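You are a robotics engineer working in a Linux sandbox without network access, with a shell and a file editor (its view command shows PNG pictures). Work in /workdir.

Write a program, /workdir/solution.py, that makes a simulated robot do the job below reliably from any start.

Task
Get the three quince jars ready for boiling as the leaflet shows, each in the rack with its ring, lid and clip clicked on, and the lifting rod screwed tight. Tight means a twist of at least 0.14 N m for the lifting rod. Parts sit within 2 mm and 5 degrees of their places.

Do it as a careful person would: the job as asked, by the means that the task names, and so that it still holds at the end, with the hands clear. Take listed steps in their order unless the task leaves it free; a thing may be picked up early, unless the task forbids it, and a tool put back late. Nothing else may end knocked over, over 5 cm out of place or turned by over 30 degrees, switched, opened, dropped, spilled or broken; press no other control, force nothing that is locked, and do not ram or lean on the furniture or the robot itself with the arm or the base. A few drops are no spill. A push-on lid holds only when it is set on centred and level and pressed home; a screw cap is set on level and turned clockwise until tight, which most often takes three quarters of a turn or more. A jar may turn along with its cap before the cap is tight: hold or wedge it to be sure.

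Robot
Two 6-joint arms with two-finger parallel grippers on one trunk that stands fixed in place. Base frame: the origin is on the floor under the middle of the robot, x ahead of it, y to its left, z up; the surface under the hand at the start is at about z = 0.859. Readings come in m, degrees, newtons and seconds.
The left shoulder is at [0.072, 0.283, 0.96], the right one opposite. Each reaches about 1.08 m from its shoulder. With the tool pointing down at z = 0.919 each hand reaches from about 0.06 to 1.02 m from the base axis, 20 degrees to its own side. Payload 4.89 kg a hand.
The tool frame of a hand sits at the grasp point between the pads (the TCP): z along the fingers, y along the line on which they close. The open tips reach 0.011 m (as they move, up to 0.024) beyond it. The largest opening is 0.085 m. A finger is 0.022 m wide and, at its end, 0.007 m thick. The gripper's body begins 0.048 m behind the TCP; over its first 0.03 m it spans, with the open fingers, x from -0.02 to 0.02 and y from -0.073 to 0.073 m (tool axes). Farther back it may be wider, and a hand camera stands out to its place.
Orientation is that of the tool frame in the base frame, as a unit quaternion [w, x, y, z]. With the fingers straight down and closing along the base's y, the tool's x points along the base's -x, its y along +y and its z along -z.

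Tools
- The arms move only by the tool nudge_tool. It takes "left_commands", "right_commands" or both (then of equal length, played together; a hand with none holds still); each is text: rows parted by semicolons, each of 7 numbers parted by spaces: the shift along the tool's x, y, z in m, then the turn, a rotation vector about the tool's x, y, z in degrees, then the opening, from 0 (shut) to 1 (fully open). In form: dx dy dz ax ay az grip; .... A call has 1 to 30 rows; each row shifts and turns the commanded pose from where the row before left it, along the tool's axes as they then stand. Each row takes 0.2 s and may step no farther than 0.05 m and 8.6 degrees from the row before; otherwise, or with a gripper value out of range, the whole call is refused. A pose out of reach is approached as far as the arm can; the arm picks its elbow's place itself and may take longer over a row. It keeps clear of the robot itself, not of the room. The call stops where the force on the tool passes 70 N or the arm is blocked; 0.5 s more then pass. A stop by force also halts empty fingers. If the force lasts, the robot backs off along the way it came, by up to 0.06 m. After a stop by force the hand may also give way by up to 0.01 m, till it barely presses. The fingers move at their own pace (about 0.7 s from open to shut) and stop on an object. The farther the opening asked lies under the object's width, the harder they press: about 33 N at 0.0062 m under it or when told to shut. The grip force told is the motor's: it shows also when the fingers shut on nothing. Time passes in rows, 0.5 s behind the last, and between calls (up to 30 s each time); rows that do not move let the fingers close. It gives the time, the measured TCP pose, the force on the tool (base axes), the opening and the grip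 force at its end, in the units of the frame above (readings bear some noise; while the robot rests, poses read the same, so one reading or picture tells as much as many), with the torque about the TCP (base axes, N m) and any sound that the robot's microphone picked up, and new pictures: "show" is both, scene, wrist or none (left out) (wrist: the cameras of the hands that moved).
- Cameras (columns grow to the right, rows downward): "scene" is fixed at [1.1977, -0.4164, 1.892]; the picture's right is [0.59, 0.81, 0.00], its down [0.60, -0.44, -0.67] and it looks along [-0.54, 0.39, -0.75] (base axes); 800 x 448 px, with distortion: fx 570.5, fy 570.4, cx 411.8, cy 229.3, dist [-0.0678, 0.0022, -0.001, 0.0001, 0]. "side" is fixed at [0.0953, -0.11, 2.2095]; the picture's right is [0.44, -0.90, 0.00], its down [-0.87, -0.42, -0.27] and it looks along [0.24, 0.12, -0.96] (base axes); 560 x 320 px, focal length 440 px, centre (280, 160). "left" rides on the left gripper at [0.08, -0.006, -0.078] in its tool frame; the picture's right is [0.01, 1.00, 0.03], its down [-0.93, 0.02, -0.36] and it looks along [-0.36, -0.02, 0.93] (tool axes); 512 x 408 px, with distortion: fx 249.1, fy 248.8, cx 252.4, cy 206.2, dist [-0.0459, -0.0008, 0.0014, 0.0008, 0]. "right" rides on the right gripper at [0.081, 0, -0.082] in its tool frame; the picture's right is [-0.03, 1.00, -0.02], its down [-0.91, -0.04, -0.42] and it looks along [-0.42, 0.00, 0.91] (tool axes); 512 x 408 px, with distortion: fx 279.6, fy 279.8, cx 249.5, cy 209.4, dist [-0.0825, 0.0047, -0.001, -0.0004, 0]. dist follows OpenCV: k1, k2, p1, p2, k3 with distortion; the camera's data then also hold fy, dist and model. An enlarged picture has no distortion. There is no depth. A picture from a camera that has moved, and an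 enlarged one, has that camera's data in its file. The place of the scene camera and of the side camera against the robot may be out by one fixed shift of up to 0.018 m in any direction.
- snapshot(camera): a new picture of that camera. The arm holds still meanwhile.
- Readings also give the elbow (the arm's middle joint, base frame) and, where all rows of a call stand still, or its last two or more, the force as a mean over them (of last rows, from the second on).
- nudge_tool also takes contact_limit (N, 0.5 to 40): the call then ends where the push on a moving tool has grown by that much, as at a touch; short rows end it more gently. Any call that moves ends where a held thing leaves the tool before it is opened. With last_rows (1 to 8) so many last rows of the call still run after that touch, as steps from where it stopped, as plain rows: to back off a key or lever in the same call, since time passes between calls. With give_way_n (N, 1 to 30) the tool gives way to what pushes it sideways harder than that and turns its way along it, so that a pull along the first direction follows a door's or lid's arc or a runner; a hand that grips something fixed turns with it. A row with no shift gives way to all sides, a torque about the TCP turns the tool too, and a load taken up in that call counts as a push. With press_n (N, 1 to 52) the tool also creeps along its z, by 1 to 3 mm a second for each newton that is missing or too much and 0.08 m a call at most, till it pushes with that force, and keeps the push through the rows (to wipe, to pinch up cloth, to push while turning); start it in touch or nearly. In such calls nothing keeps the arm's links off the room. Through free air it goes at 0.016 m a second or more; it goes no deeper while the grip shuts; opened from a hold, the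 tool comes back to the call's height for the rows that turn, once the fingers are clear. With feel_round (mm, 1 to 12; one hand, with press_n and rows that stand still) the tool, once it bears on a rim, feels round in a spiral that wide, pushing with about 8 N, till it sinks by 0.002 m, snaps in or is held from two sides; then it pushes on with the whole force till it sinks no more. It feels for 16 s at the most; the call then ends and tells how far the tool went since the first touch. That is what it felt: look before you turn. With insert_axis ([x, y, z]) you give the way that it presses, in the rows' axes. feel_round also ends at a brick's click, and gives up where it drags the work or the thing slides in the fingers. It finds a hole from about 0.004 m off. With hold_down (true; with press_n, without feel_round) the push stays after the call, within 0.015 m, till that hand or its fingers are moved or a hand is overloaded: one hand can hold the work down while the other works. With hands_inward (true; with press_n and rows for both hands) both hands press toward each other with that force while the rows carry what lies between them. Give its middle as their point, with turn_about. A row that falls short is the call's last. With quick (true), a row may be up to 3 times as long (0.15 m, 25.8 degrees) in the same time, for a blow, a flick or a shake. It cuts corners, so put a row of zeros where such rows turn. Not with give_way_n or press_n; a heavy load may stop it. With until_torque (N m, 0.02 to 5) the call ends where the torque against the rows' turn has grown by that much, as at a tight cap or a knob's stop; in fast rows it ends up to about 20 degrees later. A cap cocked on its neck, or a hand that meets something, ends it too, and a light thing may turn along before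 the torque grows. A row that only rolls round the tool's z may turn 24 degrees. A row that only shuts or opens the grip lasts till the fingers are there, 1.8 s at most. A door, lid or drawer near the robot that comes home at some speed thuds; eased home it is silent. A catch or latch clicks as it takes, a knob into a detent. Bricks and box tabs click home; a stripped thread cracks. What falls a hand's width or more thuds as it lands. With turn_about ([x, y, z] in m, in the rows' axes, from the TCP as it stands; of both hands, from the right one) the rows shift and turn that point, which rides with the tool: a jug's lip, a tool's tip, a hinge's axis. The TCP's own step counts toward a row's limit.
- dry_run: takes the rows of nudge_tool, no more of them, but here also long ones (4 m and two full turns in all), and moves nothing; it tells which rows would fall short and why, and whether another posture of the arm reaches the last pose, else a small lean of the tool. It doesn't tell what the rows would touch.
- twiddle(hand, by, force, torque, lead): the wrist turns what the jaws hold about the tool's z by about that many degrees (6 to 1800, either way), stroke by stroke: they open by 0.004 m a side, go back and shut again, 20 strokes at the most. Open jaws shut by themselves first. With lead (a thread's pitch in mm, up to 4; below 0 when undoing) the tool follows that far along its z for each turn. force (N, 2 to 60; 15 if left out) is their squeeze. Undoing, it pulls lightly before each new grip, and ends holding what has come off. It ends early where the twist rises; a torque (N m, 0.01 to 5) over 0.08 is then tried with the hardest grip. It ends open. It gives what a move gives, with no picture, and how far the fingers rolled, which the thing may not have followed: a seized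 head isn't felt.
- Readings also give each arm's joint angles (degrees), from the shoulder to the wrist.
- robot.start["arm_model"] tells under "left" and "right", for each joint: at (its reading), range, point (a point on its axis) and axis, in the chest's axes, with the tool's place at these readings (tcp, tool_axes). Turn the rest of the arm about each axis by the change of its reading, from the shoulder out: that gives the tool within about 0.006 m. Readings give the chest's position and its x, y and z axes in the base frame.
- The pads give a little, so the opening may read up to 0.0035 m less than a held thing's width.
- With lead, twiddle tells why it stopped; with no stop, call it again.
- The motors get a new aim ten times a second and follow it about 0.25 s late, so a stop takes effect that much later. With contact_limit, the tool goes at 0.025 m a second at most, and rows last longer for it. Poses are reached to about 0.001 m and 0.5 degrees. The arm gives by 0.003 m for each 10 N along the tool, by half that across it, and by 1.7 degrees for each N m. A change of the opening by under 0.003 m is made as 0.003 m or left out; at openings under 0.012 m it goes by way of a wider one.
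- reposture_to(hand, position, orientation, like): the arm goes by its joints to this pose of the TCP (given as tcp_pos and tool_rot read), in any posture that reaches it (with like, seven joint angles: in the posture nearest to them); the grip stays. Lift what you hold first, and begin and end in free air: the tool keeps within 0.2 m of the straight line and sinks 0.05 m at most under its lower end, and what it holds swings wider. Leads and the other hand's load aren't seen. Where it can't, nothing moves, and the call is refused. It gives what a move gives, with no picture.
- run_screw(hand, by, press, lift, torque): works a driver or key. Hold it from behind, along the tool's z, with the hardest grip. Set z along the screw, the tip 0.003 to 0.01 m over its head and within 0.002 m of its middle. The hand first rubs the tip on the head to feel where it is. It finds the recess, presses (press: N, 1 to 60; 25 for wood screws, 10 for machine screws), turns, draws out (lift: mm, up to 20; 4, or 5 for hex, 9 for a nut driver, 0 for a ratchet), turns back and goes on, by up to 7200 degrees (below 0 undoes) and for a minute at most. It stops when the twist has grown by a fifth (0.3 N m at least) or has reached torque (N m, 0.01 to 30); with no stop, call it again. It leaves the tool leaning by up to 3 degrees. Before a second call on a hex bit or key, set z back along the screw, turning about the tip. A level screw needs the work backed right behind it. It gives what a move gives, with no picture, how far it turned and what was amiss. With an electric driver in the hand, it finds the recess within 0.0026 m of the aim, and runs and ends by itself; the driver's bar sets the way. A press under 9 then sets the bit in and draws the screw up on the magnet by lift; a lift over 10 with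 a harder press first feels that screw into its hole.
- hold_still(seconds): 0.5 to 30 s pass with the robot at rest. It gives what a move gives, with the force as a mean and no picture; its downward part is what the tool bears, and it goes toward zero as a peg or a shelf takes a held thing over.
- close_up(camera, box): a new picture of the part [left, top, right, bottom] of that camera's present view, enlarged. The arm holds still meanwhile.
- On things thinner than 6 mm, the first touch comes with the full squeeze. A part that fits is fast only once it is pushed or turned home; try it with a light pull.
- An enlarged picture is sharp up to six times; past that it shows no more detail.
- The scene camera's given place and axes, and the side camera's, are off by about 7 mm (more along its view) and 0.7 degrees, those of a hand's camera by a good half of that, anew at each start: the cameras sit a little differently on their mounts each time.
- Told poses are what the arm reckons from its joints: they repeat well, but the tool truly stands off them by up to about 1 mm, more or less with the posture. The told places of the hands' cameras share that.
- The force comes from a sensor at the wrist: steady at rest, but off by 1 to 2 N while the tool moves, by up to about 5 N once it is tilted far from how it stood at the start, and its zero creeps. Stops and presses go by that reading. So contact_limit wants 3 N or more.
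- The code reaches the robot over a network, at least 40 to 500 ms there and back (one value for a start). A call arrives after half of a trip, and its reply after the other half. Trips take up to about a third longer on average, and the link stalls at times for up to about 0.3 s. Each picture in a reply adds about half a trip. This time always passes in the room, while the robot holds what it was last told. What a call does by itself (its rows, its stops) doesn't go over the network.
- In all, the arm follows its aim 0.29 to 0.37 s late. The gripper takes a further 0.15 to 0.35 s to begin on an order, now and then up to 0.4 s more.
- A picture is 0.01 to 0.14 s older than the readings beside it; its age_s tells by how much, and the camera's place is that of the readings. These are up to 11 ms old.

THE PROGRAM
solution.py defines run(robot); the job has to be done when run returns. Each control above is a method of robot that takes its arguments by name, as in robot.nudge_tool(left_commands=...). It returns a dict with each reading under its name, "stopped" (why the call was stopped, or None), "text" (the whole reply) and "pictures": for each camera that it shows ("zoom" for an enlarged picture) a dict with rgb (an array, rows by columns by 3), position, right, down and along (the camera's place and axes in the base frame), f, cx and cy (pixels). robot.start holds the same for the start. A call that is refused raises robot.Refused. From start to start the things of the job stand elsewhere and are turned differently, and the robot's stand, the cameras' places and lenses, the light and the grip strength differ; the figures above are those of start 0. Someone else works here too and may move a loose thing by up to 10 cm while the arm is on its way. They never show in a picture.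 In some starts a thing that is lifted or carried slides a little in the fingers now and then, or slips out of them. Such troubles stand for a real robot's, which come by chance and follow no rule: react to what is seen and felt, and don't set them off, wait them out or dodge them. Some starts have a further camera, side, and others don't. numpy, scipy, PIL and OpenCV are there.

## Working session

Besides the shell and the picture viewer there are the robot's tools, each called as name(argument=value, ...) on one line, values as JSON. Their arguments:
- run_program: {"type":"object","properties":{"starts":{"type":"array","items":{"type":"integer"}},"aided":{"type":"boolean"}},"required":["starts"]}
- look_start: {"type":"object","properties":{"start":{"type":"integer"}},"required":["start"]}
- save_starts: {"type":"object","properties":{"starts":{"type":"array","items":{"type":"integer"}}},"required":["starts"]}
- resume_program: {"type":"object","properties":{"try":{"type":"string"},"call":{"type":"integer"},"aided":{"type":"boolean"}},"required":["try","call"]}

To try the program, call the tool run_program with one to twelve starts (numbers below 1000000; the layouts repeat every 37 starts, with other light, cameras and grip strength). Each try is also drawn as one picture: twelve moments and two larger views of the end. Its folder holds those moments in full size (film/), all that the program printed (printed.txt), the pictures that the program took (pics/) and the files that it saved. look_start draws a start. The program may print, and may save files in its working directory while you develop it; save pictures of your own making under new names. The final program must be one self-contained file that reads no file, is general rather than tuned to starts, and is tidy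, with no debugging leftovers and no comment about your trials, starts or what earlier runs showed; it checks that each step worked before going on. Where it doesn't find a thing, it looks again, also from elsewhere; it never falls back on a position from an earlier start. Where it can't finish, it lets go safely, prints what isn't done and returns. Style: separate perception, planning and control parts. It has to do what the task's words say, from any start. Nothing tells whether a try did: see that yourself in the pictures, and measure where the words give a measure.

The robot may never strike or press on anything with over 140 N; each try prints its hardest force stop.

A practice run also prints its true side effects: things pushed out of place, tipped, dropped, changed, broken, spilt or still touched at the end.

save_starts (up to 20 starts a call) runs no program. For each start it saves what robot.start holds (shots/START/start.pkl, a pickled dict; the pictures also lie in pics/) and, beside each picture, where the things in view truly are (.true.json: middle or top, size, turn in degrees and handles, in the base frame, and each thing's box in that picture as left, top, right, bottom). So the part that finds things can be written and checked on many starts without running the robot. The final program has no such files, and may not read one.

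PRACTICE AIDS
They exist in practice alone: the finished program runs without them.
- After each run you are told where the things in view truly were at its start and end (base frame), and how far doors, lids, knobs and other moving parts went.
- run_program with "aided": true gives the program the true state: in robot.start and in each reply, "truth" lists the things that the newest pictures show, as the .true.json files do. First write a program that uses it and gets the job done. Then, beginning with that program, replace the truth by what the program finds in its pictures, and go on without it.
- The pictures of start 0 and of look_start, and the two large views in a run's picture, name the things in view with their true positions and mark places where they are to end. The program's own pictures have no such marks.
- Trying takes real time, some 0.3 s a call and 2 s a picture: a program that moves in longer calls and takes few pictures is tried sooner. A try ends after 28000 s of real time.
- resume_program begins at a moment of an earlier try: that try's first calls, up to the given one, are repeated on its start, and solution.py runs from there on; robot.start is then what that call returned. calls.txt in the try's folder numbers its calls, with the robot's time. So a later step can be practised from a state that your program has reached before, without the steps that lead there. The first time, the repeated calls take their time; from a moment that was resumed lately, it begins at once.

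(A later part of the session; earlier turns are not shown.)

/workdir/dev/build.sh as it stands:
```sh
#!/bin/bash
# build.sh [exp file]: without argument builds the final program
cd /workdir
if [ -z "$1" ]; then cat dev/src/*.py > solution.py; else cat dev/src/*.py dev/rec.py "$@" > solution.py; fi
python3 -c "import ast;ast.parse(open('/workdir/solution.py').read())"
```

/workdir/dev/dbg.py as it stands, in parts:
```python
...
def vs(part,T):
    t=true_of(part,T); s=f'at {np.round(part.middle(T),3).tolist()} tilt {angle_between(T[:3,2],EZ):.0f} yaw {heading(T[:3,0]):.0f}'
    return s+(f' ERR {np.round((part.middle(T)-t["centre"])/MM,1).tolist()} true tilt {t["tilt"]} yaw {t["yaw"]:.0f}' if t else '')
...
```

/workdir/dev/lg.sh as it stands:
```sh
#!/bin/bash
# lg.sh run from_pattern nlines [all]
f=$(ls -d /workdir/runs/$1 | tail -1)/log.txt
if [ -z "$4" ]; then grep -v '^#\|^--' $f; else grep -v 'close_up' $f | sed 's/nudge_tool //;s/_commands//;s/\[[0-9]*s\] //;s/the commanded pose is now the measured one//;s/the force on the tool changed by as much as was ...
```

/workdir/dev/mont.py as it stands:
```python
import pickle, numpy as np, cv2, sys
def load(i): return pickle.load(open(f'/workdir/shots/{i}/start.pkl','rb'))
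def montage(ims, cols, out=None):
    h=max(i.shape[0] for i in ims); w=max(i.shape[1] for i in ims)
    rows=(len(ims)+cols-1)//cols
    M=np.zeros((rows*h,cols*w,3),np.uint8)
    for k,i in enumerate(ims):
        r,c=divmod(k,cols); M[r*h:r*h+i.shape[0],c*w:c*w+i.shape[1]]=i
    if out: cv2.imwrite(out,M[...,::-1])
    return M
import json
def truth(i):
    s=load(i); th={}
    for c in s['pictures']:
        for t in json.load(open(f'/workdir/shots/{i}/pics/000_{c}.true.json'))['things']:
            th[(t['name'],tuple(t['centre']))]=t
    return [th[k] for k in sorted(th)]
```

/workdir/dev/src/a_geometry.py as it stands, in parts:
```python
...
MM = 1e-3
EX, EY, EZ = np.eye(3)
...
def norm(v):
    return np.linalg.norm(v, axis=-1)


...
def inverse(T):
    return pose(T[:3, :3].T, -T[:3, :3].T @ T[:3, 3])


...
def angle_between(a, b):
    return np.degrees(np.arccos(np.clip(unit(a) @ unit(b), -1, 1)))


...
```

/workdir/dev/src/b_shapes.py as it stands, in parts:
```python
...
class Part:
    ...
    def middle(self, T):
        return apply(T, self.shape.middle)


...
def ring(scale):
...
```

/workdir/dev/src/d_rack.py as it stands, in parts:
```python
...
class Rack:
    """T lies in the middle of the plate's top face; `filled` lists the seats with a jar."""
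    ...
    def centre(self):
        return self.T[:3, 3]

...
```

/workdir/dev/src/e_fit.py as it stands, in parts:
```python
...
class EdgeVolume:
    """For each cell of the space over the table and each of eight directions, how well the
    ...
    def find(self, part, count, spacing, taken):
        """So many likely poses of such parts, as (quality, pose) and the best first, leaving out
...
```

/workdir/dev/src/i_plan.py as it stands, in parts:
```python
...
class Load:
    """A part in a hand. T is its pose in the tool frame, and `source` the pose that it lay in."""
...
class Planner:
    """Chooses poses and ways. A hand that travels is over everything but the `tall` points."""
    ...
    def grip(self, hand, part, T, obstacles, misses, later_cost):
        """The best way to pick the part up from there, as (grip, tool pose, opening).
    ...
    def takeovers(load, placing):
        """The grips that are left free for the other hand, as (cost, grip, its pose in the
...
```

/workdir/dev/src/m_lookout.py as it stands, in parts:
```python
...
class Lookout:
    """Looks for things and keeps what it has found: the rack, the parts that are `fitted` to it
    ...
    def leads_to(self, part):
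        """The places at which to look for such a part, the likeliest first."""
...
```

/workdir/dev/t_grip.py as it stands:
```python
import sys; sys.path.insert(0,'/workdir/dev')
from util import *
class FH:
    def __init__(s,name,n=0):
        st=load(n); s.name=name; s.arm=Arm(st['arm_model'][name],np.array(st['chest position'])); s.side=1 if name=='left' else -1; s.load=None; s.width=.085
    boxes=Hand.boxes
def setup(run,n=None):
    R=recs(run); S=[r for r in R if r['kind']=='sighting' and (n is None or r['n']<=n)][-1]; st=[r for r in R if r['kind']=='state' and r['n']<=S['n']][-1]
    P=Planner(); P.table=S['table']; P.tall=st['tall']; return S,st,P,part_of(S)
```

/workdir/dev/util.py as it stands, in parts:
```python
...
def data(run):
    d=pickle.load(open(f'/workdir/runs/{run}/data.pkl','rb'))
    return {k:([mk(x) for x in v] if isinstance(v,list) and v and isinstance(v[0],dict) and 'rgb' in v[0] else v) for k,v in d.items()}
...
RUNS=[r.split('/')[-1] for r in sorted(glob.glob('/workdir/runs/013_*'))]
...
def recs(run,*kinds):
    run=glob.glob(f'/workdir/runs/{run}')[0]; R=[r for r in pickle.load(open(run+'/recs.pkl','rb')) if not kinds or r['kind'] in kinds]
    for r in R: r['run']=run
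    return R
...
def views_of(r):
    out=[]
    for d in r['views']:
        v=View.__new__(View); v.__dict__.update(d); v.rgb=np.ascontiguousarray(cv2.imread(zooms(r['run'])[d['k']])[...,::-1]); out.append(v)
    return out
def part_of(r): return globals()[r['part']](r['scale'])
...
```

```bash
cd /workdir; W=200 dev/lg.sh 043_start80 "== ring" 32
```

```text
== ring 0 call 4 cpu 1
== inspect left ring [0.632,0.09,0.95]
== seen ring score 0.72 [0.84,0.73,0.76,0.25,0.7] col 1.00 tilt 73 yaw 30 ERR [-0.3,-0.9,-0.2] true tilt 107 yaw 62
== grip cost 2.0 placing False w 3 open 9 lean 22 roll 73 room 1.2
== confirm [2.3,1.9,0.0]
== handover [0.5788,0.283,1.0343] [0.0,-0.7057,-0.7085] True
== held score 0.81 [0.76,0.71,0.72,0.41] d [3.2,-0.2,-0.2] [-1.2,-0.6,0.5] tilt 46 yaw -50 ERR [-1.1,-0.7,0.4] true tilt 135 yaw 22
== held score 0.79 [0.69,0.8] d [0.1,0.6,0.8] [3.7,-1.7,-0.0] tilt 4 yaw -81 ERR [-0.3,0.4,0.3] true tilt 177 yaw 8
== held score 0.82 [0.74,0.81] d [0.0,-0.3,-0.2] [-0.3,-0.1,1.8] tilt 0 yaw -83 ERR [-1.0,0.7,0.8] true tilt 178 yaw 8
== lowered,high by 0.7
== SEATED ring True free 0.73 [-0.4,0.1,0.3] 2/2deg col 1.00 | place tilt 0 yaw -82 ERR [-0.1,0.4,0.4] true tilt 180 yaw 10
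== ring 1 call 63 cpu 20
== inspect right ring [0.655,-0.17,0.875]
== seen ring score 0.81 [0.74,0.78,0.76,0.71,0.69] col 1.00 tilt 1 yaw -91 ERR [-0.3,0.5,0.6] true tilt 0 yaw -2
== grip cost 0.0 placing True w 11 open 15 lean 0 roll -10 room 1.3
== confirm [-0.1,-0.1,0.0]
== held score 0.79 [0.69,0.81] d [2.0,0.1,-0.1] [1.3,1.4,0.5] tilt 2 yaw -82 ERR [-0.8,0.2,0.5] true tilt 2 yaw 8
== held score 0.80 [0.71,0.81] d [0.1,0.2,-0.1] [-0.1,-0.1,-0.1] tilt 0 yaw -81 ERR [-1.0,1.0,0.8] true tilt 2 yaw 9
== lowered,high by 0.7
== SEATED ring True free 0.73 [0.1,0.1,0.2] 2/2deg col 1.00 | place tilt 0 yaw -82 ERR [-0.8,0.7,0.9] true tilt 0 yaw 9
== ring 2 call 105 cpu 35
== inspect right ring [0.655,-0.087,0.875]
== seen ring score 0.82 [0.72,0.77,0.75,0.8,0.72] col 1.00 tilt 2 yaw -77 ERR [-0.0,0.7,0.7] true tilt 0 yaw 13
== grip cost 0.0 placing True w 11 open 15 lean 0 roll -4 room 1.7
== confirm [-0.6,-0.4,0.0]
== held score 0.83 [0.72,0.84] d [-0.4,0.3,-0.2] [-0.5,-0.4,1.1] tilt 1 yaw -83 ERR [0.1,0.5,1.0] true tilt 2 yaw 9
== held score 0.80 [0.67,0.83] d [0.2,0.2,0.6] [-0.1,0.3,-0.4] tilt 1 yaw -81 ERR [-0.8,0.3,-0.1] true tilt 1 yaw 9
== lowered,high by 0.5
== SEATED ring True free 0.77 [-0.0,0.3,0.1] 1/1deg col 1.00 | place tilt 0 yaw -82 ERR [-0.5,0.4,0.7] true tilt 0 yaw 9
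== lid 0 call 149 cpu 49
== inspect right lid [0.48,-0.085,0.872]
== seen lid score 0.61 [0.54,0.53,0.65,0.48,0.57] col 1.00 tilt 0 yaw -90 ERR [-0.3,0.3,-0.0] true tilt 0 yaw -26
```

```bash
cd /workdir; cp -r dev/src dev/old/src043; diff -r dev/old/src042 dev/src; cat dev/t_blk4.py; cat dev/t_reg.py
```

```text
diff -r dev/old/src042/b_shapes.py dev/src/b_shapes.py
222,223c222,227
<     return Part("ring", shape, spun([np.eye(3)] + spun([rot(EY, 22)], 60), 15), holds,
<                 63.6 * MM * scale, 11 * MM, circle(0.024, 0.003, 24) * scale, (2.5, -2.5, 0), 360,
---
>     for turn, side, (x, y) in itertools.product(range(0, 360, 10), (1, -1), ((23.5, 12), (21, 20))):
>         R = rot(EZ, turn)
>         holds += grips(scale, R @ [x, side * y, 1.5], EZ, R @ -EX, 3, 4, 2, gaps=(5, 3))
>     rests = spun([np.eye(3)] + spun([rot(EY, 22)], 60) + [rot(EY, 50), rot(EY, 75)], 15)
>     return Part("ring", shape, rests, holds, 63.6 * MM * scale, 11 * MM,
>                 circle(0.024, 0.003, 24) * scale, (2.5, -2.5, 0), 360,
diff -r dev/old/src042/i_plan.py dev/src/i_plan.py
119c119
<             if lean < (15 if part.thin else 5):
---
>             if lean < (15 if part.thin and grip.placing else 5):
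from util import *
for run in RUNS:
    d=data(run); rack=Rack(*d['rackleft']); p=block(rack.scale); o=[]
    for n,lo,hi in (('left',[-.24,0],[.3,.55]),('right',[-.24,-.55],[.3,0])):
        F=EdgeVolume(d['survey'+n],rack.centre[:2]+lo,rack.centre[:2]+hi,rack.table).find(p,12,.025,[]); o.append('%.2f/%.0f'%(F[0][0],(F[0][1][2,3]-rack.table)*1e3))
    print(*o,end=' | ')
from util import *
cv2.setNumThreads(1)
runs=[r.split('/')[-1] for p in ('026','027','032') for r in sorted(glob.glob(f'/workdir/runs/{p}_*'))][int(sys.argv[1])::2]
for run in runs:
    for k,r in enumerate(recs(run,'sighting')):
        part=part_of(r)
        if part.name in('jar','lid','ring') and angle_between(r['T'][:3,2],EZ)<6 and k%3: continue
        vs=views_of(r); place=part.middle(r['T']); st=[s for s in recs(run,'state') if s['n']<=r['n']][-1]
        taken=[part.middle(st['rack'][0]@T) for n,_,T in st['fitted'] if n==part.name]; t=time.time()
        G=EdgeVolume(vs[:3],place[:2]-.08,place[:2]+.08,r['table']).guesses(part,place,taken)
        g=next((i for i,g in enumerate(G) if norm(part.middle(g[0])-place)<.03),None)
        if g is None: print(run,r['n'],part.name,'NONE',flush=True); continue
        fits=[best_fit(part.shape,turned_to_tab(part,T,vs),vs) for T in G[g]]; sc,T=max(fits,key=lambda f:f[0])
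        d=cKDTree(apply(T,part.shape.cloud)).query(apply(r['T'],part.shape.cloud))[0].max()
        print(run,r['n'],part.name,'group',g,'n',len(fits),'score %.2f old %.2f'%(sc,agreement(part.shape,r['T'],vs)),'mid %.1f'%(norm(part.middle(T)-place)*1e3),'BAD' if d>.0035 or g else 'ok',round(time.time()-t),flush=True)
```

```bash
cd /workdir; cat dev/src/a_geometry.py dev/src/h_arm.py
```

```text
"""Gets three quince jars ready for boiling, in the leaflet's order: the jars into the rack,
then their rings, lids and clips, and last the lifting rod, screwed tight.

The file has five parts: geometry, the shapes of the hand and the parts, perception (from the
hand cameras), planning (grips and ways) and control (the hands, the lookout and the job).
"""

import itertools
import re
from contextlib import suppress
from dataclasses import dataclass
from functools import cached_property

import cv2
import numpy as np
from scipy import ndimage
from scipy.optimize import least_squares
from scipy.spatial import cKDTree
from scipy.spatial.transform import Rotation

# ======================================================================================
# Geometry: poses are 4 x 4 matrices, lengths are in metres and angles in degrees
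# ======================================================================================

MM = 1e-3
EX, EY, EZ = np.eye(3)
DOWN = np.diag([-1.0, 1.0, -1.0])


def unit(v):
    v = np.asarray(v, float)
    return v / np.maximum(np.linalg.norm(v, axis=-1, keepdims=True), 1e-12)


def norm(v):
    return np.linalg.norm(v, axis=-1)


def rot(axis, degrees):
    return cv2.Rodrigues(unit(axis) * np.radians(degrees))[0]


def rotvec(R):
    return Rotation.from_matrix(R).as_rotvec(degrees=True)


def pose(R=None, p=(0.0, 0.0, 0.0)):
    T = np.eye(4)
    if R is not None:
        T[:3, :3] = R
    T[:3, 3] = p
    return T


def small_pose(x):
    """The pose for a shift x[:3] and a rotation vector x[3:] in radians."""
    return pose(cv2.Rodrigues(np.array(x[3:6], float))[0], x[:3])


def inverse(T):
    return pose(T[:3, :3].T, -T[:3, :3].T @ T[:3, 3])


def apply(T, points):
    return np.asarray(points, float) @ T[:3, :3].T + T[:3, 3]


def shifted(T, by):
    return pose(T[:3, :3], T[:3, 3] + by)


def turned(T, R, about):
    return pose(R @ T[:3, :3], about + R @ (T[:3, 3] - about))


def backed(T, by):
    """The pose drawn back along its own z axis."""
    return shifted(T, -by * T[:3, 2])


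def apart(a, b, points):
    """How far the points move at most between two poses."""
    return norm(apply(a, points) - apply(b, points)).max()


def axes(z, x=None, y=None):
    """The rotation with this z axis whose x (or y) axis is nearest to the one given."""
    z = unit(z)
    if y is not None:
        x = np.cross(y, z)
    elif x is None:
        x = EX if abs(z[0]) < 0.9 else EY
    y = unit(np.cross(z, x))
    return np.column_stack([np.cross(y, z), y, z])


def heading(v):
    return np.degrees(np.arctan2(v[1], v[0]))


def direction(degrees):
    a = np.radians(degrees)
    return np.stack([np.cos(a), np.sin(a), 0 * a], -1)


def angle_between(a, b):
    return np.degrees(np.arccos(np.clip(unit(a) @ unit(b), -1, 1)))


def wrap(degrees, period=360.0):
    return (degrees + period / 2) % period - period / 2


def circle(radius, z=0.0, n=48):
    return direction(np.arange(n) * 360.0 / n) * radius + EZ * z


# ======================================================================================
# Planning: what an arm reaches, and its ways round what stands on the table
# ======================================================================================

class Arm:
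    """The geometry of one arm. A tool pose is described by its place, the direction of the
    fingers and the roll of the last joint, so that ways never cross that joint's stop."""

    MAX_ROLL = 173.5
    TRUNK_FRONT = 0.24
    THICKNESS = 0.15

    def __init__(self, model, chest):
        points, joint_axes = np.array(model["point"]) + chest, np.array(model["axis"])
        across = joint_axes[1]
        self.base = points[0]
        self.offset = (points[5] - self.base) @ across
        self.length = sum(norm(np.cross(points[b] - points[a], across)) for a, b in ((1, 3), (3, 4)))
        self.wrist_link = abs((points[6] - points[5]) @ joint_axes[5])
        self.hand_length = abs((model["tcp"] + chest - points[5]) @ joint_axes[6])

    def wrist(self, place, fingers):
        """The direction of the wrist link, that of the elbow's axis, and the way from the arm's
        base to the end of the forearm."""
        centre = place - fingers * self.hand_length - self.base
        swing = np.degrees(np.arcsin(np.clip(self.offset / norm(centre[:2]), -1, 1)))
        across = direction(heading(centre) - swing + 90)
        link = unit(np.cross(fingers, across))
        return link, across, centre - across * self.offset - link * self.wrist_link

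    def roll(self, T):
        link = self.wrist(T[:3, 3], T[:3, 2])[0]
        return np.degrees(np.arctan2(-link @ T[:3, 1], -link @ T[:3, 0]))

    def pose(self, place, fingers, roll):
        link = self.wrist(place, fingers)[0]
        return pose(axes(fingers, x=-link) @ rot(EZ, -roll), place)

    def reaches(self, T, stretch=0.985):
        _, across, end = self.wrist(T[:3, 3], T[:3, 2])
        return (0.22 < norm(end) / self.length < stretch and abs(across @ T[:3, 2]) < 0.93
                and abs(self.roll(T)) < self.MAX_ROLL and T[0, 3] > self.TRUNK_FRONT)

    def spine(self, T):
        """Points along the middle of the forearm, the wrist and the back of the hand."""
        link, across, end = self.wrist(T[:3, 3], T[:3, 2])
        elbow = (end + unit(np.cross(end, across)) * np.sqrt(max(self.length ** 2 - end @ end, 0))) / 2
        pieces = [self.base + elbow, end - elbow, across * self.offset, link * self.wrist_link,
                  T[:3, 2] * 0.1]
        return walk(np.cumsum(pieces, axis=0), 0.02)[0]

    def between(self, a, b):
        """Poses on the way from a to b, near enough to each other for one row each."""
        rolls = self.roll(a), self.roll(b)
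        turn = abs(rolls[1] - rolls[0]) + angle_between(a[:3, 2], b[:3, 2])
        turn = min(turn, norm(rotvec(a[:3, :3].T @ b[:3, :3]))) if turn < 120 else turn
        count = int(max(norm(b[:3, 3] - a[:3, 3]) / 0.044, turn / 7.5)) + 1
        return [self.pose(a[:3, 3] * (1 - k) + b[:3, 3] * k, unit(a[:3, 2] * (1 - k) + b[:3, 2] * k),
                          rolls[0] * (1 - k) + rolls[1] * k) for k in np.arange(1, count + 1) / count]
```

```bash
cd /workdir; cat > dev/t_rl.py <<'E'
from util import *
cv2.setNumThreads(1)
for run in RUNS[int(sys.argv[1])::2]:
    d=data(run); rack=Rack(*d['rackleft']); o=[]
    V=[EdgeVolume(d['survey'+n],rack.centre[:2]+lo,rack.centre[:2]+hi,rack.table) for n,lo,hi in (('left',[-.24,0],[.3,.55]),('right',[-.24,-.55],[.3,0]))]
    for steep in (0,1):
        p=ring(rack.scale)
        if not steep: p.rests=[R for R in p.rests if R[2,2]>.8]
        L=Lookout([],None); L.rack=rack; L.volumes=V; o.append(np.array(L.leads_to(p)))
    print(run,len(o[0]),len(o[1]),np.round(cKDTree(o[1][:3]).query(o[0][:3])[0]*1e3,1),flush=True)
E
cd dev; python3 t_rl.py 0 & python3 t_rl.py 1; wait
sed -e "s/('026','027','032')/('034','041')/" -e "s/if part.name in('jar','lid','ring') and angle_between(r\['T'\]\[:3,2\],EZ)<6 and k%3: continue/if part.name!='ring': continue/" t_reg.py > t_reg2.py
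(python3 t_reg2.py 0 > /tmp/r0.txt & python3 t_reg2.py 1 > /tmp/r1.txt; wait); cat /tmp/r0.txt /tmp/r1.txt | grep -c ok; grep -v " ok " /tmp/r0.txt /tmp/r1.txt
```

```text
013_start37 5 5 [0. 0. 0.]
013_start39 5 5 [0. 0. 0.]
013_start43 3 3 [0. 0. 0.]
013_start45 3 3 [0. 0. 0.]
013_start51 3 3 [0. 0. 0.]
013_start52 5 5 [0. 0. 0.]
013_start55 3 4 [0. 0. 0.]
013_start58 4 4 [0. 0. 0.]
013_start62 4 4 [0. 0. 0.]
013_start64 5 5 [0. 0. 0.]
013_start73 3 3 [0. 0. 0.]
013_start69 5 5 [0. 0. 0.]
92
/tmp/r0.txt:041_start130 357 ring NONE
```

```bash
cd /workdir; cat > dev/t_rg.py <<'E'
from t_grip import *
cv2.setNumThreads(1)
import collections
cnt=collections.Counter(); worst=0
for run in [r.split('/')[-1] for p in ('026','027','034','041') for r in sorted(glob.glob(f'/workdir/runs/{p}_*'))]:
    R=recs(run); n0=int(run.split('start')[1])%37
    for S in R:
        if S['kind']!='sighting' or S['part']!='ring': continue
        st=[r for r in R if r['kind']=='state' and r['n']<=S['n']][-1]
        P=Planner(); P.table=S['table']; P.tall=st['tall']; part=part_of(S); T=S['T']
        hand=min((FH(n,n0) for n in('left','right')),key=lambda h:norm(h.arm.base-T[:3,3]))
        def later(g): return 1 if g.placing else 1 if P.takeovers(Load(part,g,inverse(g.T),g.width,T),True) else 10
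        t=time.process_time()
        try: g,goal,op=P.grip(hand,part,T,S['obstacles'],[],later); k=round(g.width/MM/S['scale'],1)
        except Setback: k='none'
        worst=max(worst,time.process_time()-t); cnt[k]+=1
        if k!=11: print(run,S['n'],k,round(angle_between(T[:3,2],EZ)))
print(cnt,worst)
E
cd dev; python3 t_rg.py
```

```text
027_start32 332 6.5 1
027_start32 350 6.5 1
027_start32 367 6.5 1
027_start32 384 6.5 1
027_start32 402 6.5 1
027_start32 419 6.5 1
027_start32 437 6.5 1
Counter({np.float64(11.0): 153, np.float64(6.5): 7}) 0.5033664070000015
```

```bash
cd /workdir; grep -n "==\|!!" runs/041_start130/log.txt | sed -n '/== ring/,/== lid/p' | cut -c1-190 | grep -v "held\|lowered"; python3 - <<'E'
import sys; sys.path.insert(0,'dev')
from util import *
r=[r for r in recs('041_start130','sighting') if r['n']==357][0]; vs=views_of(r)
for steep in (0,1):
    part=part_of(r); place=part.middle(r['T'])
    if not steep: part.rests=[R for R in part.rests if R[2,2]>.8]
    V=EdgeVolume(vs[:3],place[:2]-.08,place[:2]+.08,r['table'])
    print(steep,[(round(q,2),part.middle(T).round(3).tolist(),round(angle_between(T[:3,2],EZ))) for q,T in V.find(part,42,.009,[])[:3]])
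E
```

```text
361:== ring 2 call 301 cpu 64
362:== inspect right ring [0.5349, -0.3182, 0.8844]
375:== seen ring score 0.85 [0.75, 0.77, 0.78, 0.84, 0.73] col 1.00 at [0.535, -0.318, 0.883] tilt 1 yaw 85 ERR [-0.1, -0.2, -0.1] true tilt 0 yaw 175
377:== grip cost 2.0 placing True w 11 open 17 lean 0 roll -173 room 3.1
382:== confirm [0.6, -0.0, 0.0]
424:== SEATED ring False free 0.72 [-0.3, -0.6, 3.6] 5/4deg col 0.82 | place at [0.539, -0.069, 0.934] tilt 0 yaw 10 ERR [0.1, -0.1, 0.8] true tilt 0 yaw 99
425:== inspect right ring [0.5391, -0.0691, 0.9338]
437:== seen ring score 0.79 [0.76, 0.78, 0.73, 0.69, 0.63] col 1.00 at [0.538, -0.069, 0.934] tilt 1 yaw 8 ERR [-0.6, -0.2, 1.1] true tilt 0 yaw 99
439:== ring 1 call 357 cpu 88
440:== inspect right ring [0.5482, -0.2272, 0.8845]
451:== seen ring score 0.82 [0.71, 0.66, 0.8, 0.78, 0.78] col 1.00 at [0.548, -0.227, 0.883] tilt 1 yaw 75 ERR [0.3, -0.2, -0.2] true tilt 0 yaw 166
453:== grip cost 0.0 placing True w 11 open 15 lean 0 roll 157 room 4.5
457:== confirm [0.4, -0.1, 0.0]
499:== SEATED ring True free 0.75 [-0.3, 0.1, 0.1] 1/1deg col 1.00 | place at [0.448, -0.085, 0.934] tilt 0 yaw 10 ERR [0.4, -0.0, 0.8] true tilt 0 yaw 100
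500:== ring 0 call 399 cpu 105
501:== inspect right ring [0.529, -0.4117, 0.8844]
514:== seen ring score 0.82 [0.74, 0.78, 0.77, 0.81, 0.67] col 1.00 at [0.529, -0.412, 0.883] tilt 1 yaw -93 ERR [-1.0, 0.3, 0.2] true tilt 0 yaw -4
516:== grip cost 0.0 placing True w 11 open 15 lean 0 roll 11 room 2.6
520:== confirm [0.2, -0.1, 0.0]
561:== SEATED ring True free 0.77 [0.4, -0.0, 0.1] 1/2deg col 1.00 | place at [0.48, 0.002, 0.934] tilt 0 yaw 10 ERR [-0.2, -0.6, 0.9] true tilt 0 yaw 101
562:== lid 2 call 442 cpu 122
0 [(np.float64(1.5), [0.538, -0.069, 0.934], 3), (np.float64(1.45), [0.538, -0.069, 0.934], 3), (np.float64(1.36), [0.538, -0.08, 0.934], 3)]
1 [(np.float64(1.5), [0.538, -0.069, 0.934], 3), (np.float64(1.45), [0.538, -0.069, 0.934], 3), (np.float64(1.36), [0.538, -0.08, 0.934], 3)]
```

```bash
cd /workdir; dev/build.sh; awk 'length>110{print FILENAME": "FNR}' solution.py; wc -l solution.py; grep -n -i "truth\|dbg\|pickle\|open(" solution.py; python3 -c "import solution"
```

```text
2079 solution.py
```

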